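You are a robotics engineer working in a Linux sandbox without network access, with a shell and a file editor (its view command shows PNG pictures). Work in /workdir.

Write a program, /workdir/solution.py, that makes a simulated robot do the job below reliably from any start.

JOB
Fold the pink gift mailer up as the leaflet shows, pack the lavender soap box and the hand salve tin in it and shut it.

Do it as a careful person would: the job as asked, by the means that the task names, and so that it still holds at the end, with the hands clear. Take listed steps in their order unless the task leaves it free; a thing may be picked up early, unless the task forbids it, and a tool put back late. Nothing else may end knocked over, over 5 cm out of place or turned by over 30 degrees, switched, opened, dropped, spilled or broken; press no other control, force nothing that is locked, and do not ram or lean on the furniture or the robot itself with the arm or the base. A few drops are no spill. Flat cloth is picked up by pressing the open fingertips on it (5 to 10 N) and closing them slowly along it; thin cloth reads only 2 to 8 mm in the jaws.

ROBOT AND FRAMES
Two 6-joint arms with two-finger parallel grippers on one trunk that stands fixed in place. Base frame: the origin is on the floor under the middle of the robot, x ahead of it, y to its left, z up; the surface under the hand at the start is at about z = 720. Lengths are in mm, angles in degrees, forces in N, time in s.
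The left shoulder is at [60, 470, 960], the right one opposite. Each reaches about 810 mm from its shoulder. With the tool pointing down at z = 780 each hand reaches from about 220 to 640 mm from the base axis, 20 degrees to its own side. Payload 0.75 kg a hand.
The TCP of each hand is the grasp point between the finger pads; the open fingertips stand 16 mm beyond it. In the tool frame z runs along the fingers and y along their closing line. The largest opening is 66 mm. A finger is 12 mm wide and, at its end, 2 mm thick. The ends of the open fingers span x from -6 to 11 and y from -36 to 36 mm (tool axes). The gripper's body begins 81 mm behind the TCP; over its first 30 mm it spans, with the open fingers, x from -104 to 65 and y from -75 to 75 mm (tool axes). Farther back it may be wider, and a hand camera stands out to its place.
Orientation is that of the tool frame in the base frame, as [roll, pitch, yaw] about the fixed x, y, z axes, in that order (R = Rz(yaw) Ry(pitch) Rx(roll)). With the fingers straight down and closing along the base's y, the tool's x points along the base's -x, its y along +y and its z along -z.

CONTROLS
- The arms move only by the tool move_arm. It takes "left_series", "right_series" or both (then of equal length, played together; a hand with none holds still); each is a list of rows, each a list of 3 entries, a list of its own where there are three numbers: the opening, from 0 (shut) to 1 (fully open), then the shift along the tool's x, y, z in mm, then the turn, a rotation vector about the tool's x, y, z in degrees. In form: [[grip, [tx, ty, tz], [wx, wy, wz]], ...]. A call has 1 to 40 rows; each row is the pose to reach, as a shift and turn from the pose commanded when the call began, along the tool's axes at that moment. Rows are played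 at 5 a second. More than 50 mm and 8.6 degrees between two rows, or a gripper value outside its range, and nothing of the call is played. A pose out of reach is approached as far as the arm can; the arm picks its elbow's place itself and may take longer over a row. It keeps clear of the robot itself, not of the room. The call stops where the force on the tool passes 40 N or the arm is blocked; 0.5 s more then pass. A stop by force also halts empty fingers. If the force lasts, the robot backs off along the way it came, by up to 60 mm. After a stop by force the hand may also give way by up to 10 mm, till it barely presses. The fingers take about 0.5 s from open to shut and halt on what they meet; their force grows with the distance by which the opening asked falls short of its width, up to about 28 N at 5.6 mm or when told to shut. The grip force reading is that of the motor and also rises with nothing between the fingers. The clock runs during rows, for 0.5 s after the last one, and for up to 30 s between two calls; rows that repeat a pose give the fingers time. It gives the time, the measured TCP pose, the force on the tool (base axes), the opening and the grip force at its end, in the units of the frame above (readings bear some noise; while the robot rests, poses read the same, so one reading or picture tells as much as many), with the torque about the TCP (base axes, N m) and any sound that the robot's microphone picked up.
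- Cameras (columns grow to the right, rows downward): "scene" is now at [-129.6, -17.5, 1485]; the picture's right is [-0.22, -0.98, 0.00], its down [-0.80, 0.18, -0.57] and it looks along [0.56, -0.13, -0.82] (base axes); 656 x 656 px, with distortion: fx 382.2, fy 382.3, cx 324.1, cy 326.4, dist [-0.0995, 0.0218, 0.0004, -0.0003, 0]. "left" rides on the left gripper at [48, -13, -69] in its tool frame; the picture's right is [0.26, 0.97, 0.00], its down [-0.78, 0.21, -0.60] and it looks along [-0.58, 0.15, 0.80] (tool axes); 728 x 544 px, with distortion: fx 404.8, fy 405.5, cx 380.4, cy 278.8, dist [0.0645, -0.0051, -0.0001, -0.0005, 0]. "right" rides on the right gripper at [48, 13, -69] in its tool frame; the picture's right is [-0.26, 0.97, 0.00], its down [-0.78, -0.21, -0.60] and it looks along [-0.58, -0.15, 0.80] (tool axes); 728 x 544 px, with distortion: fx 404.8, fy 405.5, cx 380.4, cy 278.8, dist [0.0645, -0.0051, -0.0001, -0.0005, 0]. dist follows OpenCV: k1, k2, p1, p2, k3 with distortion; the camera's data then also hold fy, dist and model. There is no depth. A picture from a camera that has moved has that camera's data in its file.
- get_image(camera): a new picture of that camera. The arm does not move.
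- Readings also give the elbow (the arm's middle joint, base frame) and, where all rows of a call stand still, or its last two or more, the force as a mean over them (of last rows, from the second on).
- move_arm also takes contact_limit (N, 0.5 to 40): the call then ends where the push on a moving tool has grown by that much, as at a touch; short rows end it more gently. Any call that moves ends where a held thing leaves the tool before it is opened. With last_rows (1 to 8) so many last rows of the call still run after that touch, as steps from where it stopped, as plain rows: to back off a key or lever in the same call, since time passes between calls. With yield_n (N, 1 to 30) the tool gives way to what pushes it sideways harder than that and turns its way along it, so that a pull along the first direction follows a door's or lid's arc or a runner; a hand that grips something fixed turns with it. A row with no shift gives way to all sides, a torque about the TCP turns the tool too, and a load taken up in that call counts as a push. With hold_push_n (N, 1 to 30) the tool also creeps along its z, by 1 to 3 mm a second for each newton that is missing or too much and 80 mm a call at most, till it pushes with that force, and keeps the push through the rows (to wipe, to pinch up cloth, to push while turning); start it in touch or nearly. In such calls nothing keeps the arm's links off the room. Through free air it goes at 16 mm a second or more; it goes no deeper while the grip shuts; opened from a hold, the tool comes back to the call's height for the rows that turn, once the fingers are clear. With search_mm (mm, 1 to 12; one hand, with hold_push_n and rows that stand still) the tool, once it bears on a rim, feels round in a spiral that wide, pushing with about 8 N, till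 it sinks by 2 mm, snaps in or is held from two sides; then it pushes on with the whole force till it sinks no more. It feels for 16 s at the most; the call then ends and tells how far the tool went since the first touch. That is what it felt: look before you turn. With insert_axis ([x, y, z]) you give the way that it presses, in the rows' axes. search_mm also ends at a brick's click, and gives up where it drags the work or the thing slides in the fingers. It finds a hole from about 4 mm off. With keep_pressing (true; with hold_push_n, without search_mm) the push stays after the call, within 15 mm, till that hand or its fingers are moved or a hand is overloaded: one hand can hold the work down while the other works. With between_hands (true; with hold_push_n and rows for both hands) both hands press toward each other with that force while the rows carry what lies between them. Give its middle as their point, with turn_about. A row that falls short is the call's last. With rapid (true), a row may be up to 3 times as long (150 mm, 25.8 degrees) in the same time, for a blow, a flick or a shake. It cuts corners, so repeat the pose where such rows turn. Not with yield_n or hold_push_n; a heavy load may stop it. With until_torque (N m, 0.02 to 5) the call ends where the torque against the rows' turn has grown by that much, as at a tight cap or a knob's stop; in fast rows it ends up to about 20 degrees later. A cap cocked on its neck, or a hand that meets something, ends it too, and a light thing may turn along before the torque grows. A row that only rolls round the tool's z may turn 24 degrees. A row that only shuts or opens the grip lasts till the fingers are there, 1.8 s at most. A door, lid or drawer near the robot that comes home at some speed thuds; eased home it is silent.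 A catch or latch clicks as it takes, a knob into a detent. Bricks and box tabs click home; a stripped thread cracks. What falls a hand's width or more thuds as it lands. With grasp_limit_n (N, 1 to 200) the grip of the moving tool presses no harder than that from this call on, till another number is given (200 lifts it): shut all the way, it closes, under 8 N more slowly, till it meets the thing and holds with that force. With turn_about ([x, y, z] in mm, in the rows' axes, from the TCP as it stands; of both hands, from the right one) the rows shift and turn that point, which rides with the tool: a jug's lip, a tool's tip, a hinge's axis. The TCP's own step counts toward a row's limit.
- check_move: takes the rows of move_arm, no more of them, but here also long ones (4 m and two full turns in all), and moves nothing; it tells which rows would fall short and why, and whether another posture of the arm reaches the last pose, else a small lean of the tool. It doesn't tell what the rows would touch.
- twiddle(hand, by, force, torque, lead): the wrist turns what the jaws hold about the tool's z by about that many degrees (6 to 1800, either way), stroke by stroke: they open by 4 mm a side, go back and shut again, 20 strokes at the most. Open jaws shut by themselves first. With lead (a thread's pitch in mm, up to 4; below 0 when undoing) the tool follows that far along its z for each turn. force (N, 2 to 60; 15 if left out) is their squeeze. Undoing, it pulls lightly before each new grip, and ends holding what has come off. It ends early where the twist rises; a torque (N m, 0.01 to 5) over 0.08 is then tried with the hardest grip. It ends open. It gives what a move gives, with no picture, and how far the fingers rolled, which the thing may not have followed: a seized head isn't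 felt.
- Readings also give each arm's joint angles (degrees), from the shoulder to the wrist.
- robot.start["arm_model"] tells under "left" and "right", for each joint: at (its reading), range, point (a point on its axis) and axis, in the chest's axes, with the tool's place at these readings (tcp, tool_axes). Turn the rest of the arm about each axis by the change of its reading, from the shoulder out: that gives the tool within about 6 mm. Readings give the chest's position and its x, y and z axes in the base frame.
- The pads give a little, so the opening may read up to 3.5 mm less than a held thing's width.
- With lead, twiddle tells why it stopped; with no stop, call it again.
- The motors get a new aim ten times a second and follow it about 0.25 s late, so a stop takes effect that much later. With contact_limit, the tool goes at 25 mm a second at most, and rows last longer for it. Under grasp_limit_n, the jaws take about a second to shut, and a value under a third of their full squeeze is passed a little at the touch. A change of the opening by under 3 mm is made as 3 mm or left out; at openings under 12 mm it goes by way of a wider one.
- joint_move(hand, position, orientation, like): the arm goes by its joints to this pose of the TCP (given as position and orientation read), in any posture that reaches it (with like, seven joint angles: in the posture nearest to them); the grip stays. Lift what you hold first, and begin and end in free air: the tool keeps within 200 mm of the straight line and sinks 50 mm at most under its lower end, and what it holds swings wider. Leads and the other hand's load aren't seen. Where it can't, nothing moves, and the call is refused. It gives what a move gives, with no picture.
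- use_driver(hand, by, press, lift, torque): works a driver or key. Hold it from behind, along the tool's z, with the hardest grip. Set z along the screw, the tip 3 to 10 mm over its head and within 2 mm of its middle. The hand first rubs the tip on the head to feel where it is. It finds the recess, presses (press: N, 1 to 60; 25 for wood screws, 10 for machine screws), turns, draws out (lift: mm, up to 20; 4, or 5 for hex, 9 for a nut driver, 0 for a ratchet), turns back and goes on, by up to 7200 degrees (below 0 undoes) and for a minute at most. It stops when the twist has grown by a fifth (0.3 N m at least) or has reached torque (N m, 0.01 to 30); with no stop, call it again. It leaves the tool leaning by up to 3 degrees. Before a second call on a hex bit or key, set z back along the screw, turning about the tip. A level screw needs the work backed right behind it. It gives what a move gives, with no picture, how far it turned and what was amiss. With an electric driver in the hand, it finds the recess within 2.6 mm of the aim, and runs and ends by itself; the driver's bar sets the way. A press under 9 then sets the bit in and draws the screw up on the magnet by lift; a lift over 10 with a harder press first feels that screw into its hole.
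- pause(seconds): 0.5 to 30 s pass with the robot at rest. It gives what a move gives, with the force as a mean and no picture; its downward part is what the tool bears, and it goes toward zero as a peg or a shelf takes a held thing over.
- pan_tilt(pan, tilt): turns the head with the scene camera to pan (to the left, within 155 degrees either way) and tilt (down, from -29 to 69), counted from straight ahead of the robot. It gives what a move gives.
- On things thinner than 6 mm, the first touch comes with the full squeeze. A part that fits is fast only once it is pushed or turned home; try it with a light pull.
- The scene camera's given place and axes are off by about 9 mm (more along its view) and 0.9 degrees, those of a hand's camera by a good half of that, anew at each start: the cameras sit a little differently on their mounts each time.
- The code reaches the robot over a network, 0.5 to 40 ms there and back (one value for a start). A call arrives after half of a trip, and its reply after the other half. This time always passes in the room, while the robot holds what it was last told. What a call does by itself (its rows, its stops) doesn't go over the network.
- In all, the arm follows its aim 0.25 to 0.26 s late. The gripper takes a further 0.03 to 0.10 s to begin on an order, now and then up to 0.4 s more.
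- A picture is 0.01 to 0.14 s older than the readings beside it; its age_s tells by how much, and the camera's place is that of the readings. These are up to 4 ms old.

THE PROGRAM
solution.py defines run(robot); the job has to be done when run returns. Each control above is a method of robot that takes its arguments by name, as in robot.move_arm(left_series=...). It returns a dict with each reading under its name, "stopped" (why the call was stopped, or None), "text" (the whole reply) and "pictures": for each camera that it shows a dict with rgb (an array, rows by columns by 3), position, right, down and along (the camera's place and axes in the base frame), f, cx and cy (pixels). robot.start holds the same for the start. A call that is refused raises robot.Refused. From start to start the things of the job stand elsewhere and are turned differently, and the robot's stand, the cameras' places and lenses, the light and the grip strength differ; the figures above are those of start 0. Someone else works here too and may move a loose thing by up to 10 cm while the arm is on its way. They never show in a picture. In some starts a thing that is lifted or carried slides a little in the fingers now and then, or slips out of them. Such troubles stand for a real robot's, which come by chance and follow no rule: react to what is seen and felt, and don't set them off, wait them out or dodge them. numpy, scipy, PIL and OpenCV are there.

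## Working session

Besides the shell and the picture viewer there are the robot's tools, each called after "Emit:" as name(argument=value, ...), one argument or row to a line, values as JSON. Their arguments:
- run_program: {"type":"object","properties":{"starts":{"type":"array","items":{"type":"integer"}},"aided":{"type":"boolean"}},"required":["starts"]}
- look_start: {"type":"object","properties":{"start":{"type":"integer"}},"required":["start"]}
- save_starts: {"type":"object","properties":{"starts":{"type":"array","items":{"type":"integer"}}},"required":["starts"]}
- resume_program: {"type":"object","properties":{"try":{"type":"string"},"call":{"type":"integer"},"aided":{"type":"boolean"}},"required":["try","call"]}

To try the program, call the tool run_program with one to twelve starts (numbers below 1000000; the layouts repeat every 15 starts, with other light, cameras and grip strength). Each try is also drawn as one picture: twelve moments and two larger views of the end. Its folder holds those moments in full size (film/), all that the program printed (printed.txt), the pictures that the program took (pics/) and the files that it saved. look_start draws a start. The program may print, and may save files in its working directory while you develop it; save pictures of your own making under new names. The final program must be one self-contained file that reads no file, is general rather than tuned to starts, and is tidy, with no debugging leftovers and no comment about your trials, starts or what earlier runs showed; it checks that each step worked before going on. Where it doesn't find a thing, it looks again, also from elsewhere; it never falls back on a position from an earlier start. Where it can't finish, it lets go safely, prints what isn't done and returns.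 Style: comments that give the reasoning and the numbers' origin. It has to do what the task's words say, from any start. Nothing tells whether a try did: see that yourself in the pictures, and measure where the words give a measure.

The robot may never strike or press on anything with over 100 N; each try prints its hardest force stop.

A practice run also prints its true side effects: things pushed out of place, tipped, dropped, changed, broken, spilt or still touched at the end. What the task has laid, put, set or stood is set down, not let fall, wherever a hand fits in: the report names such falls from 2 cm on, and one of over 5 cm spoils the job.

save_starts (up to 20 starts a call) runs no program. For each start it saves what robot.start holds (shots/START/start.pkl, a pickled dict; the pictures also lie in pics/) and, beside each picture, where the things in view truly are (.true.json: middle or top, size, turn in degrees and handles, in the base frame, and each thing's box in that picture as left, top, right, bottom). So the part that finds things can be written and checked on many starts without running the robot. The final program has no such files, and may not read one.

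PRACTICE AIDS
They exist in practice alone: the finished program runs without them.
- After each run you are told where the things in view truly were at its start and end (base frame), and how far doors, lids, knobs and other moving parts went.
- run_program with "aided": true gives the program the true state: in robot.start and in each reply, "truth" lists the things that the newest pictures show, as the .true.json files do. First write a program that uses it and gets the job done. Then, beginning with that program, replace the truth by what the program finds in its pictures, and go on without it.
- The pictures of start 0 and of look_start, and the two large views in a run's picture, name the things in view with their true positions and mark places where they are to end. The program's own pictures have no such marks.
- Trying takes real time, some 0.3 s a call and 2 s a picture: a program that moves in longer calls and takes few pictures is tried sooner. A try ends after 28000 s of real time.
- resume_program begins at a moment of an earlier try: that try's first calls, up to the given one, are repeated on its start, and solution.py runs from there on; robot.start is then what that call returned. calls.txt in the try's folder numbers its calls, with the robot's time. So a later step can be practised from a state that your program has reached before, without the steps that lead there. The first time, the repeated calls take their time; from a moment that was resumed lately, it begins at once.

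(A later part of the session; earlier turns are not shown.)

```bash
cd /workdir && cat src/g_pack.py src/h_run.py src/e_job.py src/d_calib.py
```

```text
# ---------------------------------------------------------------- packing and shutting


class Packer(Folder):
    """Packs the gifts and shuts the lid."""

    def settle(self):
        """Finds the made-up box, and draws it to the packing place if it lies too far from there."""
        self.update()
        if not self.lies_at(PACK, 16, 6):
            self.hold_wall(self.right, PACK)
            self.go(self.right, (None, None, 0.35, 0), (self.right.goal[0] + 80 * Z,), (self.mailer.at(220, -30, 130),))
            self.update()

    def placing(self, lean):
        """The right hand's attitude in the box: it leans to the front, which keeps its body off the lid."""
        return self.tool((0, -sin(lean), cos(lean)), (1, 0, 0), (0, -1, 0))

    def seek(self, gift):
        """Looks for a gift on the table, then in the box, then with the hand's camera round the box."""
        arm, m = self.right, self.mailer
        found = find_gift(self.scene(), gift)
        if found is not None and np.abs(m.R.T @ (found[0] - m.at(0, 0)))[0] > 90:
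            return found
        # With the fingers straight down the camera looks over the front wall, and the hand's body clears the lid.
        self.go(arm, (m.at(200, -35, 155), self.tool(Z, X, -Y), 1.0), (m.at(0, -35, 155),))
        found = find_gift(self.look(arm), gift)
        self.go(arm, (m.at(200, -35, 155),))
        for target in (m.at(170, 0), vec(370, -350, TABLE), vec(270, -250, TABLE)) if found is None else ():
            view = self.look_at(arm, target, [attitude(arm, 10, 10, roll) for roll in (0, 40)])
            found = view and find_gift(view, gift)
            if found is not None:
                break
        check(found is not None, f"the {gift.name} is not to be seen")
        return found

    def is_packed(self, gift, centre, angle):
        """Whether a gift lies in its half of the box, clear of where the wings and the tuck come down."""
        m = self.mailer
        u, v, _ = m.R.T @ (centre - m.at(0, 0))
        skew = abs(cos(angle - m.yaw)) if gift.length > gift.width else 0
        half_u, half_v = (gift.width + skew * gift.length) / 2, (gift.length + skew * gift.width) / 2
        D(f"   {gift.name} at u {u:.1f} v {v:.1f} skew {skew:.2f}")
        return abs(u - gift.slot) < 24 and abs(u) + half_u < 77 and half_u - abs(u) < 12 and -51 < v - half_v and v + half_v < 60

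    def grasp_pose(self, gift, centre, angle):
        """Across the gift's width, in the attitude that suits the arm best; the tips stay 8 mm off the floor."""
        arm, m = self.right, self.mailer

        def ease(choice):
            """How far the joints stay from their ends, and the wrist from straight, on the way to the box."""
            lean, turn = choice
            R, q, least = rot(turn * Z) @ self.placing(lean), 1, 30
            way = between((centre + R @ vec(20, 0, -115), R), (centre, R), 6)
            for pose in way + between((centre, R), (m.at(190, 0, 50), self.placing(lean)), 12):
                q = arm.joints(*pose, q)
                if q is None or not clear_of_deck(*pose):
                    return -np.inf
                least = min(least, abs(q[4]), *(q - LOW), *(HIGH - q))
            # The greater lean leaves the hand more room in the box.
            return least - 0.05 * abs((turn + 180) % 360 - 180) + 2 * lean * (least > 12)

        in_box = np.abs(m.R.T @ (centre - m.at(0, 0)))[0] < 90
        if gift.length > gift.width:
            turns = [(angle - m.yaw) % 180 - 90, (angle - m.yaw) % 180 + 90][:2 - in_box]
        else:
            turns = [0] if in_box else range(0, 360, 30)
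        lean, turn = max(((lean, turn) for lean in (31, 22) for turn in turns), key=ease)
        return centre + 8 * Z, rot(turn * Z) @ self.placing(lean)

    def pick(self, gift, centre, angle):
        arm = self.right
        # The gift is looked at again from just above, till it lies where the hand was aimed.
        for _ in range(3):
            tip, R = self.grasp_pose(gift, centre, angle)
            self.play({arm: self.reach(arm, tip + R @ vec(15, 0, -85), R, 1.0, 30 * Z)})
            found = find_gift(self.look(arm), gift)
            check(found is not None, f"the {gift.name} is gone from where it was seen")
            shift = np.linalg.norm(found[0] - centre)
            centre, angle = found
            D(f"   {gift.name} shift {shift:.1f}", centre, round(angle))
            if shift < 15:
                break
        tip, R = self.grasp_pose(gift, centre, angle)
        self.go(arm, (tip - 35 * R[:, 2], R), (tip,), step=15)
        T(self, "at", arm)
        # 8 N hold ten times its weight and do not dent a carton.
        self.go(arm, (None, None, 0.0), (), (), (), grasp_limit_n=8)
        T(self, "gripped", arm)
        check(abs(arm.width - gift.width) < 5, f"the fingers missed the {gift.name}")
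        return arm.pose()[0][2] - FOOT

    def put_in(self, gift, height):
        """Carries the held gift, low while it can, and sets it down in the box; height is the tips' above its foot."""
        arm, m = self.right, self.mailer
        lean = np.degrees(np.arccos(-arm.goal[1][2, 2]))
        # Along v the hand has a centimetre of play, between the front wall at its fingers and the lid at its body.
        spot, R = m.at(gift.slot, np.interp(lean, (22, 31), (-5, 11)), CARD + height), self.placing(lean)
        in_box = np.abs(m.R.T @ (arm.goal[0] - m.at(0, 0)))[0] < 90
        # The arm sags by 7 mm out here, which leaves the gift 10 mm over the wall.
        over_wall = [(m.at(190, 0, 45 + height), R), (m.at(150, 0, 85 + height),), (m.at(gift.slot, 0, 85 + height),)]
        self.go(arm, (arm.goal[0] + 25 * Z,), *[] if in_box else over_wall, step=25)
        T(self, "over", arm)
        if arm.width > gift.width - 8:
            self.go(arm, (spot + 30 * Z, R), (spot + 8 * Z,), step=15)
            self.go(arm, (spot, None, None, -2 * Z), (), step=3)
            T(self, "down", arm)
        # The fingers open only a little, since the other gift may lie beside them.
        spot = arm.pose()[0] - m.way(np.sign(gift.slot), 0, 0) * 2
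        self.go(arm, (spot, None, (gift.width + 7) / OPENING, 0), (vec(*spot[:2], TABLE + 100),), step=15, grasp_limit_n=200)
        self.go(arm, (m.at(200, -20, 130),))

    def pack(self, gift):
        self.go_home(self.left)
        for _ in range(4):
            self.settle()
            found = self.seek(gift)
            if self.is_packed(gift, *found):
                return
            self.put_in(gift, self.pick(gift, *found))
        raise Failed(f"the {gift.name} does not lie in the box")

    def beside(self, arm, lean, camera):
        """Fingers that point at the lid's edge from the side, one before it and one behind."""
        return self.tool((-arm.side * cos(lean), 0, sin(lean)), (0, 1, 0), (0, 0, camera))

    def pinch_tuck(self, arm):
        R = self.beside(arm, 25, 1)
        self.play({arm: self.reach(arm, self.mailer.on("tuck", -60 * arm.side, 277, CARD / 2), R, 0.5, -90 * R[:, 2])})
        self.go(arm, (None, None, 0.0), (), (None, None, None, -8 * Z))
        T(self, "pinched", arm)
        check(arm.width > 1, "the fingers missed the tuck")

    def unpinch(self, arm):
        self.go(arm, (None, None, None, 0), (None, None, 0.5), (arm.goal[0] - 130 * arm.goal[1][:, 2],))

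    def fold_wing(self, arm):
        """While the other hand holds the lid, one finger folds a wing right over and squeezes it against the other."""
        s, other, wing = -arm.side, self.other(arm), arm.name + " wing"
        self.settle()
        self.go_home(*self.arms)
        self.pinch_tuck(other)
        self.update()
        m, R = self.mailer, self.beside(arm, 15, -1)
        A, t = m.frame("lid")
        hinge, o, n = t + A @ vec(81.7 * s, 190, CARD / 2), s * A[:, 0], A[:, 2]
        off = m.way(s, 0, 0.2) * 60

        def at(along, ahead, opening, force=2.0):
            """The front fingertip so far out from the crease and before the lid."""
            normal = unit(n * along - o * ahead)
            return hinge + along * o + (ahead - opening / 2) * n, R, opening / OPENING, force * normal

        self.play({arm: self.reach(arm, *at(36, -22, 10)[:3], off)})
        sweep = (36, 0, 25), (36, 18, 42), (32, 37, 58), (18, 46, 64), (2, 48, 64), (-20, 43, 56), (-35, 26, 34)
        # Squeezed flat on the lid, the wing comes to rest at 90 degrees.
        self.go(arm, *[at(*k) for k in sweep], (hinge - 36 * o + n * CARD / 2, None, 0.0, 0), (), step=10)
        T(self, f"{wing} squeezed", arm, expect={wing: 178})
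        layers = arm.width
        self.go(arm, at(-33, 30, 45, 0), at(-15, 47, 64, 0), at(10, 48, 64, 0), at(30, 45, 64, 0), step=12)
        self.go(arm, (arm.goal[0] + 2 * off,))
        self.unpinch(other)
        # Lid and wing together read 6 mm, the lid alone 2.
        check(layers > 4, f"the fingers missed the {wing}")
        self.expect({wing: 90})
        check(self.update({wing: (90, 0)})[wing] > 60, f"the {wing} is not folded in")
        self.expect({wing: 90})

    def fold_tuck(self):
        """Folds the tuck to 100 degrees only. It rests at 56, and its spring against the front wall keeps the lid shut."""
        arm = self.right
        self.pinch_tuck(arm)
        m = self.mailer
        A, t = m.frame("tuck")
        spot, R = A.T @ (arm.goal[0] - t), A.T @ arm.goal[1]

        def at(angle):
            A, t = m.folded({"tuck": angle}).frame("tuck")
            return t + A @ spot, A @ R, None, 0

        self.go(arm, *[at(a) for a in range(0, 101, 10)], turn=5)
        T(self, "tuck 100", arm, expect={"tuck": 100})
        self.call("pause", seconds=6)
        self.go(arm, *[at(a) for a in range(90, 59, -10)])
        self.unpinch(arm)
        self.go(arm, (m.at(200, 20, 240),))
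        self.expect({"tuck": 56})
        check(self.update({"tuck": (56, 0)})["tuck"] > 35, "the tuck is not folded")

    def lid_hand(self, tilt):
        """The right hand's attitude astride the lid, and the way from its back finger to its front one."""
        lean = np.interp(tilt, (-48, 0, 20), (60, 25, 14))
        R = self.tool((sin(lean), -cos(lean) * sin(tilt), cos(lean) * cos(tilt)), (0, cos(tilt), sin(tilt)), (-1, 0, 0))
        return R, self.mailer.way(0, -cos(tilt), -sin(tilt))

    def lid_push(self, angle, tilt, v=220, opening=OPENING, gap=0.0, force=1.0):
        """The stop with the back fingertip on the lid, which is folded to this angle."""
        R, ahead = self.lid_hand(tilt)
        A, t = self.mailer.folded({"lid": angle}).frame("lid")
        back = t + A @ vec(0, v, -gap - 6 * abs(A[:, 2] @ R[:, 0]))
        return back + ahead * opening / 2, R, opening / OPENING, force * A[:, 2]

    def ridge_pinch(self, angle, fold):
        """The stop with one fingertip on the lid and one on the tuck, so that the opening sets the fold between them."""
        R, ahead = self.lid_hand(min(angle + fold / 2 - 90, 18))
        m = self.mailer.folded({"lid": angle, "tuck": fold})
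        front, n = m.on("tuck", 0, 269), m.frame("lid")[0][:, 2]
        opening = (front - m.on("lid", 0, 200)) @ n / (ahead @ n)
        force = np.interp(fold, (60, 100), (0.5, 2.2)) * m.frame("tuck")[0][:, 2]
        return front - ahead * opening / 2, R, opening / OPENING, force

    def lid_angle(self):
        """How far the lid is down. From the front a lid that is ajar has the outline of a shut one, so a hand looks from the side."""
        m = self.mailer
        view = self.look_at(self.right, m.at(40, 0, 70), [attitude(self.right, 35, 0, roll) for roll in (90, 60)])
        check(view is not None, "the lid cannot be looked at")
        self.mailer = likeliest(view, m, [{"lid": angle} for angle in range(0, 91, 10)])
        self.expect({"tuck": max(56, self.mailer.folds["lid"])})
        D("   lid", self.mailer.folds["lid"])
        return self.mailer.folds["lid"]

    def shut(self):
        arm, other = self.right, self.left
        self.settle()
        # The left hand's open fingers hold the box down by the outer edge of its left wall, clear of the lid.
        R = self.tool((-sin(35), 0, cos(35)), (0, 1, 0), (1, 0, 1))
        self.press(other, -94.5, -18, R, 1.0, 15, w=65.8 - 6 * sin(35))
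        folds = self.update()
        if folds["tuck"] < 35:
            self.fold_tuck()
        mark(self, "flaps")
        m = self.mailer
        if m.folds["lid"] < 30:
            self.play({arm: self.reach(arm, *self.lid_push(0, -48, gap=8)[:3], m.way(0.3, 0.5, 0.8) * 70)})
            self.go(arm, *[self.lid_push(a, a - 50) for a in (0, 10, 20, 30, 40, 48)], step=6)
        else:
            self.play({arm: self.reach(arm, *self.lid_push(m.folds["lid"], -2, gap=5)[:3], 50 * Z)})
        T(self, "lid 48", arm, other, expect={"lid": 48})
        self.expect({"lid": 55})
        # The tuck's edge clears the front wall only if it is folded past 110 degrees while the lid passes 60.
        self.go(arm, *[self.ridge_pinch(48, a) for a in (60, 70, 80, 90, 97, 104, 111, 118)], step=5)
        T(self, "tuck 118", arm, expect={"lid": 48, "tuck": 118})
        self.go(arm, *[self.ridge_pinch(*k) for k in ((54, 118), (60, 118), (65, 116), (70, 112))], step=5)
        T(self, "in", arm, expect={"lid": 70, "tuck": 112})
        self.go(arm, self.lid_push(71, 14, 195, 52), *[self.lid_push(a, 10, 195) for a in (74, 80, 88)], step=6)
        self.go(arm, self.lid_push(90, 10, 195, force=4), ())
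        T(self, "press", arm, expect={"lid": 90, "tuck": 90})
        # Time lets the lid's crease creep, so that it springs back the less.
        self.call("pause", seconds=10)
        self.let_go(arm, (arm.goal[0] + 60 * Z,), (arm.goal[0] + m.way(1, 0, 0.5) * 170,))
        self.leave_flap(other)
        self.go_home(other)
        self.expect({"lid": 90, "tuck": 90})
        self.update()
        check(self.lid_angle() > 85, "the lid does not stay shut")


# ---------------------------------------------------------------- the job


def steps_of(job):
    """The leaflet's steps, with the packing put in while the box is still wide open."""
    left, right = job.arms
    return [("finding the mailer", job.calibrate),
            ("the back wall", job.raise_back),
            ("the front wall", job.raise_front),
            ("the right ears", job.fold_ears, right),
            ("the left ears", job.fold_ears, left),
            ("the right wall", job.roll_side, right),
            ("the left wall", job.roll_side, left),
            ("packing the soap", job.pack, SOAP),
            ("packing the tin", job.pack, TIN),
            ("the right wing", job.fold_wing, right),
            ("the left wing", job.fold_wing, left),
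            ("shutting the lid", job.shut)]


def attempt(job, step, *arguments):
    """Runs a step up to four times; each begins by looking how things stand. Gives the last trouble, or None."""
    for _ in range(4):
        try:
            return step(*arguments)
        except Failed as why:
            trouble = why
            F(job, why)
        with suppress(Failed):
            job.withdraw()
    return trouble


def run(robot):
    job = Packer(robot)
    steps = steps_of(job)
    for k, (_, *step) in enumerate(steps):
        trouble = attempt(job, *step)
        if trouble:
            print(f"Stopped because {trouble}. Not done: {', '.join(name for name, *_ in steps[k:])}.")
            return
    with suppress(Failed):
        job.go_home(*job.arms)
    print("The mailer is folded, packed and shut.")
# Head directions (pan, tilt): the first has the work place and the tray in the picture's middle.
HEAD = [(-10, 57), (25, 50), (-45, 50), (0, 69)]


class Watcher(Hands):
    """Keeps track of the mailer with the cameras."""

    mailer = None
    scene_pose = None

    def look(self, arm):
        # A picture is up to 0.14 s older than the readings, and the soft arm still creeps when a call ends.
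        self.call("pause", seconds=1)
        return View(self.ask("get_image", camera=arm.name)["pictures"][arm.name], arm.camera())

    def scene(self):
        return View(self.ask("get_image", camera="scene")["pictures"]["scene"], self.scene_pose, thin=3)

    def look_at(self, arm, target, attitudes):
        """A picture of target by a hand's camera, in the first of these attitudes that is in reach, or None."""
        for R in attitudes:
            for distance in (230, 260, 290):
                tip = viewpoint(arm, target, R, distance)
                if tip[2] > 790 and clear_of_deck(tip, R) and arm.joints(tip, R, 1) is not None:
                    self.play({arm: self.swing(arm, tip, R, 1.0)})
                    return self.look(arm)
        return None

    def seek_blank(self):
        """The flat blank as the scene camera sees it before it is calibrated, and that view."""
        self.scene_pose = None
        for pan, tilt in HEAD:
            self.call("pan_tilt", pan=pan, tilt=tilt)
            view = self.scene()
            blank = find_blank(view)
            if blank is not None:
                blank, agreement = fit_mailer(view, blank, {})
                # The camera's own error, not yet known, makes up to half of the outline miss by a pixel.
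                if agreement > 0.3:
                    return blank, view
        raise Failed("the flat mailer is not to be seen")

    def calibrate(self):
        """Finds the errors of both arms and of the scene camera, with the flat blank as the target."""
        self.go_home(*self.arms)
        self.mailer = before = self.seek_blank()[0]
        survey = []
        for arm in self.arms:
            for angles in SURVEY:
                view = self.look_at(arm, before.at(0, 20), [attitude(arm, *angles)])
                if view is not None:
                    survey.append((arm, arm.q, view))
            self.go_home(arm)
        after, scene = self.seek_blank()
        check(np.abs(after.place - before.place).max() < 2, "the mailer was moved during calibration")
        # Pictures that cannot be matched at first often can once the larger errors are known.
        for _ in range(2):
            shots = []
            for arm, q, view in survey:
                view.pose = arm.camera(q)
                pose = locate_camera(view, self.mailer)
                shots += [(arm, q, pose)] if pose else []
            check(shots, "the hands' cameras did not find the mailer")
            self.mailer, misses = fit_errors(self.arms, shots, self.mailer)
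        D("calibrated", len(survey), len(shots), misses.round(1), self.left.errors.round(1), self.right.errors.round(1))
        for arm in self.arms:
            agreeing = sum(shot[0] is arm and miss < 2 for shot, miss in zip(shots, misses))
            check(agreeing >= 4, f"the {arm.name} camera saw too little of the mailer")
        carry_camera(scene, after, self.mailer)
        check(fit_camera(scene, self.mailer, (4, 3, 2, 2)), "the scene camera could not be calibrated")
        self.scene_pose = scene.pose

    def expect(self, folds):
        self.mailer = self.mailer.folded(folds)

    def update(self, doubts=None):
        """Finds the mailer anew and gives its folds. doubts: panels, each with the angles that it may be at.

        Panels that move together are named together. Where they are hidden, the first choice is taken."""
        doubts = doubts or {}
        view = self.scene()
        # The hands shift it by a centimetre or so; someone else may have moved it by ten.
        for span, turn in (15, 5), (120, 40):
            m = search(view, self.mailer, span, turn)
            for names, choices in doubts.items():
                m = likeliest(view, m, [dict(zip(names.split(", "), np.atleast_1d(angles))) for angles in choices])
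            # The back wall carries the tall lid, so its angle shows well in every picture.
            measured = dict.fromkeys(", ".join(("back", *doubts)).split(", "), 6.0)
            fitted, agreement = fit_mailer(view, search(view, m, 12, 4, 4), dict.fromkeys(CREASES, 2.0) | measured)
            D(f"   see {fitted.place} {agreement:.2f}", {name: round(fitted.folds[name]) for name in measured}, V(self, fitted))
            if agreement > 0.6:
                self.mailer = Mailer(*fitted.place, m.folds | {name: fitted.folds[name] for name in measured})
                return self.mailer.folds
        raise Failed("the mailer is not to be seen as it should be")


# ---------------------------------------------------------------- calibration

# How large each of an arm's errors is likely to be (degrees and mm), in the order of Arm.errors.
ERROR_SIZES = vec(1, 1, 1, 2.5, 1.5, 1.5, 4, 4, 3, 0.3, 0.3, 3.5, 3.5, 3.5, 0.35, 0.35, 0.35)
# Hand attitudes from which the blank is viewed: lean toward the other arm, lean toward the robot,
# roll. They spread over the attitudes that the job uses, so that every joint's error shows.
SURVEY = [(20, 20, 0), (10, 25, -55), (45, 15, -30), (50, -10, 30), (40, 25, 70), (20, -10, 130), (-5, 0, 90),
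          (0, 5, 30)]
# Corners of the gripper's rail, cameras and wrist, in the tool frame.
BODY = np.array([(x, y, z) for x in (-37, 33) for y in (-77, 77) for z in (-77, -103)]
                + [(67, y, z) for y in (-25, 25) for z in (-72, -97)]
                + [(x, y, z) for x, z in ((-120, -120), (-96, -93), (-75, -142)) for y in (-32, 32)]
                + [(x, y, -200) for x in (-40, 40) for y in (-30, 30)], float)
# The deck that carries the arms ends at x = 160 and z = 822; the robot keeps 13 mm more away from it.
DECK_X, DECK_Z = 180.0, 840.0


def attitude(arm, inward, back, roll):
    return rot(-arm.side * inward * X) @ rot(back * Y) @ rot(-arm.side * roll * Z) @ DOWN


def clear_of_deck(tip, R):
    points = tip + (BODY - TIP) @ R.T
    return not ((points[:, 0] < DECK_X + 5) & (points[:, 2] < DECK_Z + 10)).any()


def viewpoint(arm, target, R, distance):
    """Fingertip place from which the hand's camera sees target in its picture's free upper middle."""
    ray = R @ arm.mount[1] @ unit([0, -0.15, 1])
    return target - distance * ray - R @ (arm.mount[0] - TIP)


def fit_errors(arms, shots, mailer):
    """Fits the arms' errors and the blank's place to shots: (arm, joints, camera pose in the mailer's frame)."""
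    def unpack(x):
        return dict(zip(arms, x[3:].reshape(-1, 17))), Mailer(*x[:3])

    def misses(x):
        errors, m = unpack(x)
        out = []
        for arm, q, (C, R) in shots:
            tip, (c, A) = arm.pose(q, errors[arm])[0], arm.camera(q, errors[arm])
            turn = m.R @ R @ A.T
            # The miss is taken at the fingertips, where it matters; a picture is good to 0.3 mm and 0.08 degrees.
            out += [(m.at(*C) + turn @ (tip - c) - tip) / 0.3, rotvec(turn) / 0.08]
        return np.concatenate(out + [e / ERROR_SIZES for e in errors.values()])

    start = np.concatenate([[mailer.x, mailer.y, mailer.yaw]] + [arm.errors for arm in arms])
    fit = least_squares(misses, start, loss="soft_l1", f_scale=3.0, x_scale="jac", max_nfev=30)
    errors, mailer = unpack(fit.x)
    for arm in arms:
        q = arm.goal_joints()
        arm.errors = errors[arm]
        arm.goal = arm.pose(q)
    return mailer, 0.3 * np.linalg.norm(fit.fun[:6 * len(shots)].reshape(-1, 6)[:, :3], axis=1)
```

```bash
cd /workdir && cat src/c_vision.py; cat dev/harness.py dev/e40.py
```

```text
# ---------------------------------------------------------------- pictures


def axes_of(picture):
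    u, _, vt = np.linalg.svd(np.column_stack([picture["right"], picture["down"], picture["along"]]))
    return u @ vt


def patches(faint, strong):
    """Those connected areas of a faint colour that have it strongly in five pixels or more."""
    count, parts = cv2.connectedComponents(np.uint8(faint))
    return np.uint8(np.bincount(parts[faint & strong], minlength=count)[parts] >= 5)


class View:
    """A picture with its camera's pose and the colour maps that the fits use."""

    def __init__(self, picture, pose=None, thin=11):
        self.rgb = np.asarray(picture["rgb"])
        self.f = vec(picture["f"], picture.get("fy", picture["f"]))
        self.c = vec(picture["cx"], picture["cy"])
        self.dist = np.array(picture.get("dist", np.zeros(5)), float)
        self.pose = pose or (np.array(picture["position"], float), axes_of(picture))
        smooth = cv2.GaussianBlur(self.rgb.astype(np.float32), (0, 0), 0.8)
        r, g, b = np.moveaxis(smooth, -1, 0)
        self.light = r + g + b + 30
        # Wood, paper and the robot have as much green as the mean of red and blue, in any light. The card
        # lacks a tenth of its light in green, lit or shaded. The lower quartile stands for the colour cast,
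        # within limits, since card or tray may fill the picture.
        share = (r + b - 2 * g) / self.light
        share -= np.clip(np.percentile(share[::4, ::4], 25), -0.035, 0.01)
        self.magenta = share * self.light
        # The card has 0.7 to 0.85 times as much blue as red, the soap box about as much or more.
        # Where the red is overexposed, half as much of the card's colour shows.
        self.pink = ((share > np.where(r > 245, 0.025, 0.055)) & (b < 0.92 * r)).astype(np.uint8)
        # A gift's colour is faint on thin, blurred rims, and elsewhere farther from grey than any cast takes white.
        self.purple = patches((share > 0.04) & (b > 0.92 * r) & (b > 1.05 * g), (b - g > 0.06 * self.light) & (b > 80))
        self.green = patches((share < -0.04) & (g > 0.95 * r), (g - np.maximum(r, b) > 0.04 * self.light) & (g > 50))
        # Black and dark grey areas are the robot, unless they are thin (in pixels), as the card's cut edges are.
        white = np.percentile(r[::4, ::4], 99)
        grey = (np.abs(share) < 0.055) & (r - b < 0.27 * r) & (r < 0.5 * white) | (r < 0.28 * white)
        kernel = np.ones((thin, thin))
        self.hidden = cv2.dilate(cv2.morphologyEx(grey.astype(np.uint8), cv2.MORPH_OPEN, kernel), np.ones((thin + 2,) * 2))
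        self.hidden[:4] = self.hidden[-4:] = self.hidden[:, :4] = self.hidden[:, -4:] = 1

    def project(self, points, pose=None):
        C, R = pose or self.pose
        P = (points - C) @ R
        xy = P[..., :2] / np.maximum(P[..., 2:], 1e-3)
        x, y = xy[..., 0], xy[..., 1]
        k1, k2, p1, p2 = self.dist[:4]
        r = np.minimum(x * x + y * y, 3.0)
        k = 1 + k1 * r + k2 * r * r
        bent = np.stack([x * k + 2 * p1 * x * y + p2 * (r + 2 * x * x),
                         y * k + 2 * p2 * x * y + p1 * (r + 2 * y * y)], -1)
        return bent * self.f + self.c

    def rays(self, pixels):
        K = np.array([[self.f[0], 0, self.c[0]], [0, self.f[1], self.c[1]], [0, 0, 1]])
        xy = cv2.undistortPoints(np.asarray(pixels, float).reshape(-1, 1, 2), K, self.dist).reshape(-1, 2)
        return np.column_stack([xy, np.ones(len(xy))]) @ self.pose[1].T

    def on_plane(self, pixels, z):
        C, rays = self.pose[0], self.rays(pixels)
        return C + rays * ((z - C[2]) / rays[:, 2:])

    def sample(self, image, pixels, order=0, outside=0):
        return map_coordinates(image, [pixels[..., 1], pixels[..., 0]], order=order, cval=outside)

    def across(self, points, along, outward):
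        """The pixels of points on an edge, and the picture's direction across the edge, outward."""
        at = self.project(points)
        t = self.project(points + 0.5 * along) - at
        n = np.stack([t[:, 1], -t[:, 0]], 1) / (np.linalg.norm(t, axis=1, keepdims=True) + 1e-9)
        return at, n * np.sign(((self.project(points + 0.5 * outward) - at) * n).sum(1, keepdims=True))

    def find_edges(self, points, along, outward, reach):
        """For points on the card's outline: where the pink ends, within reach pixels across the edge."""
        at, n = self.across(points, along, outward)
        s = np.arange(-reach - 3, reach + 3.01, 0.5)
        line = at[:, None] + n[:, None] * s[:, None]
        colour, hidden = self.sample(self.magenta, line, 1), self.sample(self.hidden, line, outside=1)
        drop = np.zeros_like(colour)
        drop[:, 6:-6] = (colour[:, 4:-8] - colour[:, 8:-4]) * self.sample(self.pink, line)[:, 2:-10]
        drop[hidden > 0] = 0
        i, j = np.arange(len(at)), np.clip((drop * np.exp(-0.5 * (s / reach) ** 2)).argmax(1), 1, len(s) - 2)
        before, peak, after = drop[i, j - 1], drop[i, j], drop[i, j + 1]
        finer = np.clip(0.5 * (before - after) / (before - 2 * peak + after - 1e-6), -1, 1)
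        seen = (hidden[:, len(s) // 2] == 0) & ((points - self.pose[0]) @ self.pose[1][:, 2] > 20)
        # Grain makes steps of up to 8 in this colour; the edge of shaded card makes one of about 18.
        return seen, seen & (peak > 10), at + n * (s[j] + 0.5 * finer)[:, None], n


# ---------------------------------------------------------------- the mailer

TABLE = 720.0
CARD = 2.7
# The die line in the mailer's own frame (mm): origin in the middle of the floor, u to the right,
# v toward the lid. Each panel: parent, a point on its crease, the crease's axis, and its outline,
# anticlockwise. Panels of the left side are mirror images of those of the right.
EAR = [(89.75, 62.3), (141, 62.3), (144.8, 66.4), (144.9, 104), (119.7, 118), (89.75, 120)]
HALF = {
    "back ear": ("back", (89.75, 0), -Y, EAR),
    "front ear": ("front", (89.75, 0), -Y, [(u, -v) for u, v in EAR[::-1]]),
    "outer": ("floor", (93.2, 0), -Y, [(93.2, -60.4), (156.3, -60.4), (156.3, 60.4), (93.2, 60.4)]),
    "top": ("outer", (156.3, 0), -Y, [(156.3, -56.6), (163.1, -56.3), (163.1, 56.3), (156.3, 56.6)]),
    "inner": ("top", (163.1, 0), -Y, [(163.1, -56.3), (224.1, -53.4), (224.1, 53.4), (163.1, 56.3)]),
    "wing": ("lid", (81.7, 0), -Y, [(81.7, 124), (96.1, 127.8), (108, 135.8), (117.9, 146.1), (127.3, 158.8),
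                                    (136, 173.3), (136.1, 211.4), (81.7, 230.6)]),
}
PANELS = {
    "floor": (None, (0, 0), X, [(-93.2, -59.1), (93.2, -59.1), (93.2, 59.1), (-93.2, 59.1)]),
    "front": ("floor", (0, -59.1), -X, [(-89.75, -121.9), (-11, -121.9), (-7.5, -114), (0, -111), (7.5, -114),
                                        (11, -121.9), (89.75, -121.9), (89.75, -59.1), (-89.75, -59.1)]),
    "back": ("floor", (0, 59.1), X, [(-89.75, 59.1), (89.75, 59.1), (89.75, 122.1), (-89.75, 122.1)]),
    "lid": ("back", (0, 122.1), X, [(-81.7, 122.1), (81.7, 122.1), (81.7, 236.6), (-81.7, 236.6)]),
    "tuck": ("lid", (0, 236.6), X, [(-77.5, 236.6), (77.5, 236.6), (77.5, 276.5), (71.4, 287.6), (60.1, 293.8),
                                    (-60.1, 293.8), (-71.4, 287.6), (-77.5, 276.5)]),
}
for _side, _s in (("right", 1), ("left", -1)):
    for _name, (_parent, _at, _axis, _outline) in HALF.items():
        PANELS[f"{_side} {_name}"] = (f"{_side} {_parent}" if _parent in HALF else _parent, (_s * _at[0], 0),
                                      _s * _axis, [(_s * u, v) for u, v in _outline[::_s]])
CREASES = list(PANELS)[1:]


def die_map():
    """The number of the panel at each half millimetre of a 600 mm square round the floor's middle, or -1."""
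    cells = np.full((1201, 1201), -1, np.int16)
    for k, (_, _, _, outline) in enumerate(PANELS.values()):
        cv2.fillPoly(cells, [np.int32(np.round(2 * np.array(outline) + 600))], k)
    return cells


def panel_edges(spacing=3.5):
    """Points along the panels' edges: panel, place, direction along the edge and out of the panel."""
    out = []
    for k, (_, _, _, outline) in enumerate(PANELS.values()):
        for a, b in zip(outline, outline[1:] + outline[:1]):
            a, d = vec(*a, 0), vec(*b, 0) - vec(*a, 0)
            count = int(np.linalg.norm(d) / spacing)
            points = [a + d * (i + 1) / (count + 1) for i in range(count)]
            # The tabs on the inner walls' ends are left out of the outline.
            out += [(k, p, unit(d), np.cross(unit(d), Z)) for p in points if abs(p[0]) < 224 or not 17 < abs(p[1]) < 45]
    return [np.array(column) for column in zip(*out)]


DIE = die_map()
EDGE_PANEL, EDGE_AT, EDGE_ALONG, EDGE_OUT = panel_edges()


class Mailer:
    """Where the mailer lies and how far each crease is folded (degrees)."""

    def __init__(self, x, y, yaw, folds=None):
        self.x, self.y, self.yaw = self.place = vec(x, y, yaw)
        self.folds = dict.fromkeys(CREASES, 0.0) | (folds or {})
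        self.R = rot(yaw * Z)
        self.frames = {"floor": (self.R, self.at(0, 0))}

    def at(self, u, v, w=0.0):
        return vec(self.x, self.y, TABLE) + self.R @ vec(u, v, w)

    def way(self, u, v, w):
        return self.R @ unit([u, v, w])

    def frame(self, panel):
        """Turn and shift that take a panel's points from the die line to where they are now."""
        if panel not in self.frames:
            parent, (u, v), axis, _ = PANELS[panel]
            R, t = self.frame(parent)
            turn, pivot = rot(self.folds[panel] * axis), vec(u, v, CARD / 2)
            self.frames[panel] = R @ turn, t + R @ (pivot - turn @ pivot)
        return self.frames[panel]

    def on(self, panel, u, v, w=0.0):
        R, t = self.frame(panel)
        return t + R @ vec(u, v, w)

    def folded(self, folds):
        return Mailer(*self.place, self.folds | folds)

    def moved(self, place):
        return Mailer(*place, self.folds)

    def plane(self, panel):
        """The innermost panel that lies about in one plane with this one."""
        return self.plane(PANELS[panel][0]) if abs(self.folds.get(panel, 90)) < 35 else panel

    def shown(self, view, pixels):
        """The number of the panel that each pixel should show, or -1."""
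        rays = view.rays(pixels)
        nearest, panel = np.full(len(rays), np.inf), np.full(len(rays), -1)
        for k, name in enumerate(PANELS):
            R, t = self.frame(name)
            eye, d = R.T @ (view.pose[0] - t), rays @ R
            far = (CARD * (eye[2] > 0) - eye[2]) / (d[:, 2] + 1e-12)
            cell = np.clip(2 * (eye[:2] + far[:, None] * d[:, :2]) + 600.5, 0, 1200).astype(int)
            hit = (far > 0) & (far < nearest) & (DIE[cell[:, 1], cell[:, 0]] == k)
            nearest[hit], panel[hit] = far[hit], k
        return panel

    def edges(self, view, which=slice(None)):
        """Points on the edges of the panels' faces that look at the camera, with their two directions."""
        R, t = (np.array(column)[EDGE_PANEL[which]] for column in zip(*map(self.frame, PANELS)))
        at, along, out = (np.einsum("nij,nj->ni", R, a[which]) for a in (EDGE_AT, EDGE_ALONG, EDGE_OUT))
        inner_face = ((view.pose[0] - t) * R[:, :, 2]).sum(1, keepdims=True) > 0
        return t + at + inner_face * CARD * R[:, :, 2], along, out

    def silhouette(self, view):
        """Which edge points have card on one side and none on the other, as the camera sees them."""
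        at, n = view.across(*self.edges(view))
        inside, near, beyond = (self.shown(view, at + k * n) >= 0 for k in (-1.5, 1, 3))
        return np.nonzero(inside & ~near & ~beyond)[0]


def search(view, around, span, turn, steps=8):
    """The place on a grid, within span mm and turn degrees, with the most pink just inside the silhouette only."""
    shifts = np.linspace(-span, span, 2 * steps + 1)
    grid = np.array([(dx, dy, 0) for dx in shifts for dy in shifts])
    margin = max(4.0, span / steps)
    best = -np.inf, None
    for angle in np.linspace(-turn, turn, 2 * int(np.ceil(2.5 * turn / margin)) + 1):
        m = around.moved(around.place + angle * Z)
        points, _, outward = m.edges(view, m.silhouette(view)[::3])
        scores = 0
        for sign in (1, -1):
            pixels = view.project(points - sign * margin * outward + grid[:, None])
            free = 1 - view.sample(view.hidden, pixels, outside=1)
            scores = scores + sign * ((view.sample(view.pink, pixels) - 0.5) * free).sum(-1)
        if scores.max() > best[0]:
            best = scores.max(), m.moved(m.place + grid[scores.argmax()])
    return best[1]


def fit_camera(view, mailer, reaches):
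    """Moves the view's camera till the flat blank's outline fits; gives the count of edge points that agree."""
    points, along, outward = mailer.edges(view, mailer.silhouette(view))
    for reach in reaches:
        seen, found, edge, n = view.find_edges(points, along, outward, reach)
        if found.sum() < 40:
            return 0
        C, R = view.pose

        def misses(x):
            pixels = view.project(points[found], (C + x[:3], rot(x[3:]) @ R))
            return np.r_[((pixels - edge[found]) * n[found]).sum(1), 0.02 * x[:3], 0.1 * x[3:]]

        fit = least_squares(misses, np.zeros(6), loss="cauchy", f_scale=reach / 4)
        view.pose = C + fit.x[:3], rot(fit.x[3:]) @ R
    good = (np.abs(fit.fun[:-6]) < 0.7).sum()
    return good if good > 0.6 * seen.sum() else 0


def carry_camera(view, seeming, mailer):
    """Moves the view's camera so that what seemed to lie at one place lies at the other."""
    turn = mailer.R @ seeming.R.T
    view.pose = mailer.at(0, 0) + turn @ (view.pose[0] - seeming.at(0, 0)), turn @ view.pose[1]


def locate_camera(view, mailer):
    """A hand camera's true pose in the mailer's frame, from a picture of the flat blank, or None.

    Before calibration, the errors of the arm and of the scene camera add up to 80 mm and 14 degrees."""
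    told, best = view.pose, (100, None)
    for span, turn in (0, 0), (40, 7), (80, 14):
        view.pose = told
        if span:
            carry_camera(view, search(view, mailer, span, turn, 10), mailer)
        good = fit_camera(view, mailer, (14, 12, 10, 8, 5, 3, 3))
        if good > best[0]:
            best = good, (mailer.R.T @ (view.pose[0] - mailer.at(0, 0)), mailer.R.T @ view.pose[1])
    return best[1]


def fit_mailer(view, guess, free):
    """Fits the place, and the folds named in free (with their likely errors), to the silhouette.

    Gives the mailer and the share of the silhouette in view that agrees with it."""
    def unpack(x):
        return Mailer(*x[:3], guess.folds | dict(zip(free, x[3:])))

    start = x = np.r_[guess.place, [guess.folds[name] for name in free]]
    sizes = np.r_[20, 20, 10, list(free.values())]
    for reach in (4, 3, 2, 2):
        which = unpack(x).silhouette(view)
        seen, found, edge, n = view.find_edges(*unpack(x).edges(view, which), reach)
        if found.sum() < 40:
            return guess, 0.0

        def misses(x):
            return ((view.project(unpack(x).edges(view, which[found])[0]) - edge[found]) * n[found]).sum(1)

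        # Two steps of Gauss and Newton, in which points count the less the farther they miss.
        slopes = np.column_stack([(misses(x + step) - misses(x)) * 10 for step in 0.1 * np.eye(len(x))])
        for _ in range(2):
            miss = misses(x)
            weighted = slopes.T / (1 + (miss / (reach / 4)) ** 2)
            x = x - np.linalg.solve(weighted @ slopes + np.diag(sizes**-2.0), weighted @ miss + (x - start) / sizes**2)
    return unpack(x), (np.abs(misses(x)) < 0.8).sum() / seen.sum()


def likeliest(view, mailer, choices):
    """The mailer with that choice of folds which the picture bears out best: pink just where there is card,
    each plane evenly lit, and a line or a step along the cut edges of the outermost panel in doubt."""
    mailers, doubted = [mailer.folded(folds) for folds in choices], list(choices[0])[-1]
    own, (_, crease, axis, _) = list(PANELS).index(doubted), PANELS[doubted]
    cut = (EDGE_PANEL == own) & (np.abs(np.cross(EDGE_AT - vec(*crease, 0), axis)[:, 2]) > 8)
    corners = np.concatenate([view.project(m.edges(view)[0]) for m in mailers])
    low, high = np.clip([corners.min(0) - 5, corners.max(0) + 5], 0, view.pink.shape[::-1]).astype(int)
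    pixels = np.mgrid[low[0]:high[0], low[1]:high[1]].reshape(2, -1).T
    pixels = pixels[(view.hidden[pixels[:, 1], pixels[:, 0]] == 0) & (pixels.sum(1) % 2 == 0)]
    brightness = np.log(view.light)
    contrast = cv2.morphologyEx(brightness, cv2.MORPH_GRADIENT, np.ones((3, 3)))
    pink, light = view.pink[pixels[:, 1], pixels[:, 0]] > 0, brightness[pixels[:, 1], pixels[:, 0]]

    def misfit(mailer):
        panel = mailer.shown(view, pixels)
        planes = np.array([mailer.plane(name) for name in PANELS])[panel]
        shades = [light[pink & (panel >= 0) & (planes == name)] for name in PANELS]
        # Upright card is a quarter darker than flat card; a pixel that far off counts almost as a wrong colour.
        uneven = sum(np.minimum(3 * np.abs(a - np.median(a)), 0.7).sum() for a in shades if len(a))
        at, n = view.across(*mailer.edges(view, cut))
        in_view = (mailer.shown(view, at - 0.3 * n) == own) & (view.sample(view.hidden, at, outside=1) == 0)
        # Across three pixels the light changes by 5 % at most on plain card, and by over 15 % at a cut edge.
        plain = np.clip(1 - view.sample(contrast, at[in_view], 1) / 0.08, -1, 1).sum()
        return (pink != (panel >= 0)).sum() + uneven + 3 * plain

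    return min(mailers, key=misfit)


def find_blank(view):
    """Rough place of the flat blank anywhere in a picture."""
    rows, columns = np.nonzero(cv2.morphologyEx(view.pink, cv2.MORPH_OPEN, np.ones((7, 7))))
    spots = view.on_plane(np.column_stack([columns, rows])[::20], TABLE + CARD) if len(rows) else np.zeros((0, 3))
    spots = spots[np.linalg.norm(spots[:, :2], axis=1) < 800]
    if len(spots) < 100:
        return None
    return search(view, search(view, Mailer(*np.median(spots[:, :2], axis=0), 0.0), 140, 180, 12), 12, 5)


# ---------------------------------------------------------------- the gifts

Gift = namedtuple("Gift", "name colour length width height slot")
# Slot is the place along u in the mailer: 7 mm stay between the two, and 20 to the wings.
SOAP = Gift("lavender soap box", "purple", 75, 50, 19, -27)
TIN = Gift("hand salve tin", "green", 49, 49, 17, 29.5)
# The tray's floor, the mailer's and the table all lie within 3 mm of this height.
FOOT = TABLE + 3


def find_gift(view, gift):
    """The middle of a gift's foot and the direction of its long side (degrees), or None."""
    mask = getattr(view, gift.colour)
    pixels = np.argwhere(mask)[:, ::-1]
    if len(pixels) < 15:
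        return None
    spots = view.on_plane(pixels, FOOT + gift.height)[:, :2]
    reachable = (np.abs(spots - (400, 0)) < (260, 560)).all(1)
    if reachable.sum() < 15:
        return None
    # The gift is where most of its colour lies within a circle of its own length.
    seeds = spots[reachable][::1 + reachable.sum() // 100]
    near = np.linalg.norm(spots - seeds[:, None], axis=2) < gift.length * 1.15
    hull = cv2.convexHull(np.int32(pixels[near[near.sum(1).argmax()]]))
    inside = cv2.fillConvexPoly(np.zeros_like(mask), hull, 1)
    # The white label lies in the middle of the top, so it tells the place from any side.
    _, parts, sizes, _ = cv2.connectedComponentsWithStats(cv2.erode(inside & (1 - mask), np.ones((3, 3))))
    largest = sizes[1:, cv2.CC_STAT_AREA].argmax() + 1 if len(sizes) > 1 else None
    labelled = largest is not None and sizes[largest, cv2.CC_STAT_AREA] > 0.12 * inside.sum()

    def rectangle(pixels, height):
        middle, (a, b), angle = cv2.minAreaRect(np.float32(view.on_plane(pixels, FOOT + height)[:, :2]))
        return vec(*middle, FOOT), angle if a > b else angle + 90, vec(max(a, b), min(a, b))

    middle, angle, size = rectangle(hull[:, 0], gift.height / 2)
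    # Its sides, seen aslant, make it look up to 25 mm larger.
    if not (np.abs(size - (gift.length + 8, gift.width + 8)) < 20).all():
        return None
    return rectangle(np.argwhere(parts == largest)[:, ::-1], gift.height)[:2] if labelled else (middle, angle)
import pickle, time, sys
np.set_printoptions(precision=1, suppress=True, linewidth=220)
class Spy:
    def __init__(s, robot, n=0):
        s.r=robot; s.start=robot.start; s.Refused=robot.Refused; s.n=n; s.truth={}; s.job=None
    def __getattr__(s, name):
        f=getattr(s.r,name)
        def call(**kw):
            r=f(**kw); s.n+=1
            for t in r.get('truth') or []: s.truth[t['name'].replace('pink gift mailer ','')]=dict(t,n=s.n)
            if name!='move_arm' and 'heard' in r['text']: print('   MSG',s.n,name,[l for l in r['text'].split('\n') if 'heard' in l])
            if name=='move_arm':
                for l in r['text'].split('\n'):
                    if not l.startswith(('time','left_','right_','chest','head','left joints','right joints')): print('   MSG',s.n,l[:200])
            if name=='get_image' and s.job is not None and not DRY:
                c=kw['camera']; j=s.job; arm=getattr(j,c) if c!='scene' else None
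                pickle.dump(dict(pic=r['pictures'][c],cam=c,pose=arm.camera() if arm else getattr(j,'scene_pose',None),truth=r.get('truth'),hands=[(*a.pose(),a.width) for a in j.arms],mailer=(lambda m:(m.x,m.y,m.yaw,dict(m.folds)))(j.mailer) if getattr(j,'mailer',None) else None),open(f'p{s.n:03d}_{c}.pkl','wb'))
                cv2.imwrite(f'p{s.n:03d}_{c}.png',r['pictures'][c]['rgb'][...,::-1])
            return r
        return call
def dump(o):
    if isinstance(o,Mailer): return ('M',o.x,o.y,o.yaw,o.folds)
    return o
def mark(j,name):
    st={k:dump(v) for k,v in j.__dict__.items() if k not in('robot','arms','left','right','reply')}
    pickle.dump((j.robot.n,st,[a.__dict__ for a in j.arms]),open(f'state_{name}.pk','wb')); print('MARK',name,'call',j.robot.n,'t',j.reply.get('time'))
def begin(robot):
    if not RESUME:
        j=Packer(Spy(robot))
    else:
        n,st,arms=pickle.loads(RESUME); j=Packer.__new__(Packer); j.robot=Spy(robot,n); j.arms=(Arm.__new__(Arm),Arm.__new__(Arm)); j.left,j.right=j.arms
        for a,d in zip(j.arms,arms): a.push=np.zeros(3); a.bearing=np.zeros(3); a.__dict__.update(d); a.log=[]; a.home=vec(330,300*a.side,930)
        for k,v in st.items(): setattr(j,k,Mailer(*v[1:]) if isinstance(v,tuple) and len(v) and isinstance(v[0],str) and v[0]=='M' else v)
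        j.reply=robot.start; j.clicks=getattr(j,'clicks',0)
    j.robot.job=j; JOB.append(j)
    return j
SHORT={'front wall':'F','back wall':'B','lid':'lid','tuck flap':'tuck','right front ear':'rfe','right back ear':'rbe','left front ear':'lfe','left back ear':'lbe','right outer wall':'rO','right wall top':'rT','right inner wall':'rI','left outer wall':'lO','left wall top':'lT','left inner wall':'lI','right lid wing':'rW','left lid wing':'lW'}
def mine(k): return k.replace(' wall top',' top').replace(' wall','').replace(' flap','').replace('lid wing','wing')
def true_mailer(j):
    """the truth, carried into the calibrated frame"""
    t=j.robot.truth; P=[];Q=[]; old=getattr(j,'tfolds',{}); j.tfolds=old=old|{mine(k):t[k]['now'] for k in SHORT if k in t}
    if 'pink gift mailer' not in t: return j.mailer
    b=t['pink gift mailer']
    for k in('right back ear','left back ear','right lid wing','left lid wing','right front ear','left front ear'):
        w='front wall' if 'front' in k else 'back wall'
        if k in t and w in t and t[k]['n']>t[w]['n'] and not b['tilt'] and abs(old.get('lid',0))<2 and t[w]['now']>40:
            a=rot(-b['yaw']*Z)@t[k]['axis']; a=a*np.sign(a[2]); t[w]=dict(t[w],now=np.degrees(np.arctan2(a[2],a[1]*(-1 if 'front' in k else 1)))); old[mine(w)]=t[w]['now']
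    n=t['pink gift mailer']['n']; m0=Mailer(0,0,0,old)
    for k in SHORT:
        if k in t and t[k]['n']==n and mine(k) in('front','back','right outer','left outer'):
            P.append(m0.on(mine(k),*PANELS[mine(k)][1],1.35)[:2]); Q.append(t[k]['pivot'][:2])
    b=t['pink gift mailer']; P=np.array(P+[(0,0)]); Q=np.array(Q+[b['centre'][:2]])
    f=least_squares(lambda x:np.r_[(P@rot(x[2]*Z)[:2,:2].T+x[:2]-Q).ravel(),x[2]-b['yaw']],[*b['centre'][:2],b['yaw']]).x
    if not hasattr(j,'toff'):
        if j.scene_pose is None: return j.mailer
        j.toff=vec(j.mailer.x,j.mailer.y,j.mailer.yaw)-f
    return Mailer(*(f+j.toff),old)
LAST={}; JOB=[]; SHOTS=[]; DRY=False
def T(j,tag='',*arms,pic=False,expect=None):
    t=j.robot.truth; b=t.get('pink gift mailer'); n=j.robot.n; M=j.mailer
    if M is None: return
    m=true_mailer(j) if b else (M.folded(expect) if expect else M)
    if DRY and not hasattr(j,'toff'): j.toff=np.zeros(3)
    s=f"[{n}] {tag}: "+' '.join(f"{v}={t[k]['now']:.0f}" for k,v in SHORT.items() if k in t and abs(t[k]['now']-LAST.get(k,0))>.9); LAST.update({k:t[k]['now'] for k in SHORT if k in t and abs(t[k]['now']-LAST.get(k,0))>.9})
    if b: s+=f" | off {(M.R.T@(m.at(0,0)-M.at(0,0)))[:2]} {m.yaw-M.yaw:.1f}"+(f" tilt {b['tilt']} z {b['centre'][2]}" if b['tilt'] or b['centre'][2]>722 else '')
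    H=[(*a.pose(),a.width) for a in j.arms]
    for a in arms:
        i=j.arms.index(a)
        if DRY: s+=f" | {a.name[0]} q {a.q.round().astype(int)} "+' '.join(clash(m,*H[i],1.0,H[1-i])); continue
        s+=f" | {a.name[0]} miss {(M.R.T@(a.pose()[0]-a.goal[0])).round()} F {(M.R.T@a.force).round()} w {a.width:.0f} ".replace('. ',' ').replace('.]',']')+' '.join(clash(m,*H[i],1.0,H[1-i]))
    print(' '.join(s.split()))
    if pic:
        im=np.vstack([draw(m,H,e,330,.8) for e in ((0.01,-1,.05),(1,.3,.7))]); cv2.putText(im,f'{n} {tag}',(3,15),0,.5,(0,0,0)); SHOTS.append(im)
        S=SHOTS[-10:]; S=S+[S[0]*0]*(-len(S)%5 if len(S)>5 else 0); cv2.imwrite('views.png',np.vstack([np.hstack(S[i:i+5]) for i in range(0,len(S),5)]))

def D(*a):
    if not a[0].startswith('   press') or abs(float(a[0].split()[3]))>3: print(*a)
def V(j,fitted):
    if not j.robot.truth.get('pink gift mailer'): return ''
    keep=j.mailer; j.mailer=fitted; m=true_mailer(j); j.mailer=keep
    return f'err {fitted.place-m.place}'
def F(j,e):
    import traceback; print('RETRY',j.robot.n,e,[(x.name,x.lineno) for x in traceback.extract_tb(e.__traceback__)][1:]); T(j,'failed')
    j.fails=getattr(j,'fails',0)+1; mark(j,f'fail{j.fails}')
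    if DRY or j.fails>MAXFAIL: raise Stop(str(e))
class Stop(Exception): pass
MAXFAIL=3
_print=print
def print(*a,**k):
    if DRY: return _print(*a,**k)
    with open('log.txt','a') as f: _print(*a,**k,file=f)
    if str(a[0]).startswith(('RETRY','GAVE','STOP')): _print(*a[:3])

def run(robot):
    j=begin(robot); names='cal back front rears lears right left soap tin rwing lwing shut'.split()
    try:
        for k,(name,*step) in enumerate(steps_of(j)):
            if k<getattr(j,'done',0): continue
            if RESUME and getattr(j,'fails',0) and not hasattr(j,'resumed'): j.resumed=1; j.fails=0; j.withdraw()
            t=attempt(j,*step)
            if t: print('GAVE UP',name,t); return
            j.done=k+1; T(j,'DONE '+name); mark(j,names[k])
            if names[k]==UNTIL: return
        j.go_home(*j.arms)
    except Stop as e: print('STOP',e)
```

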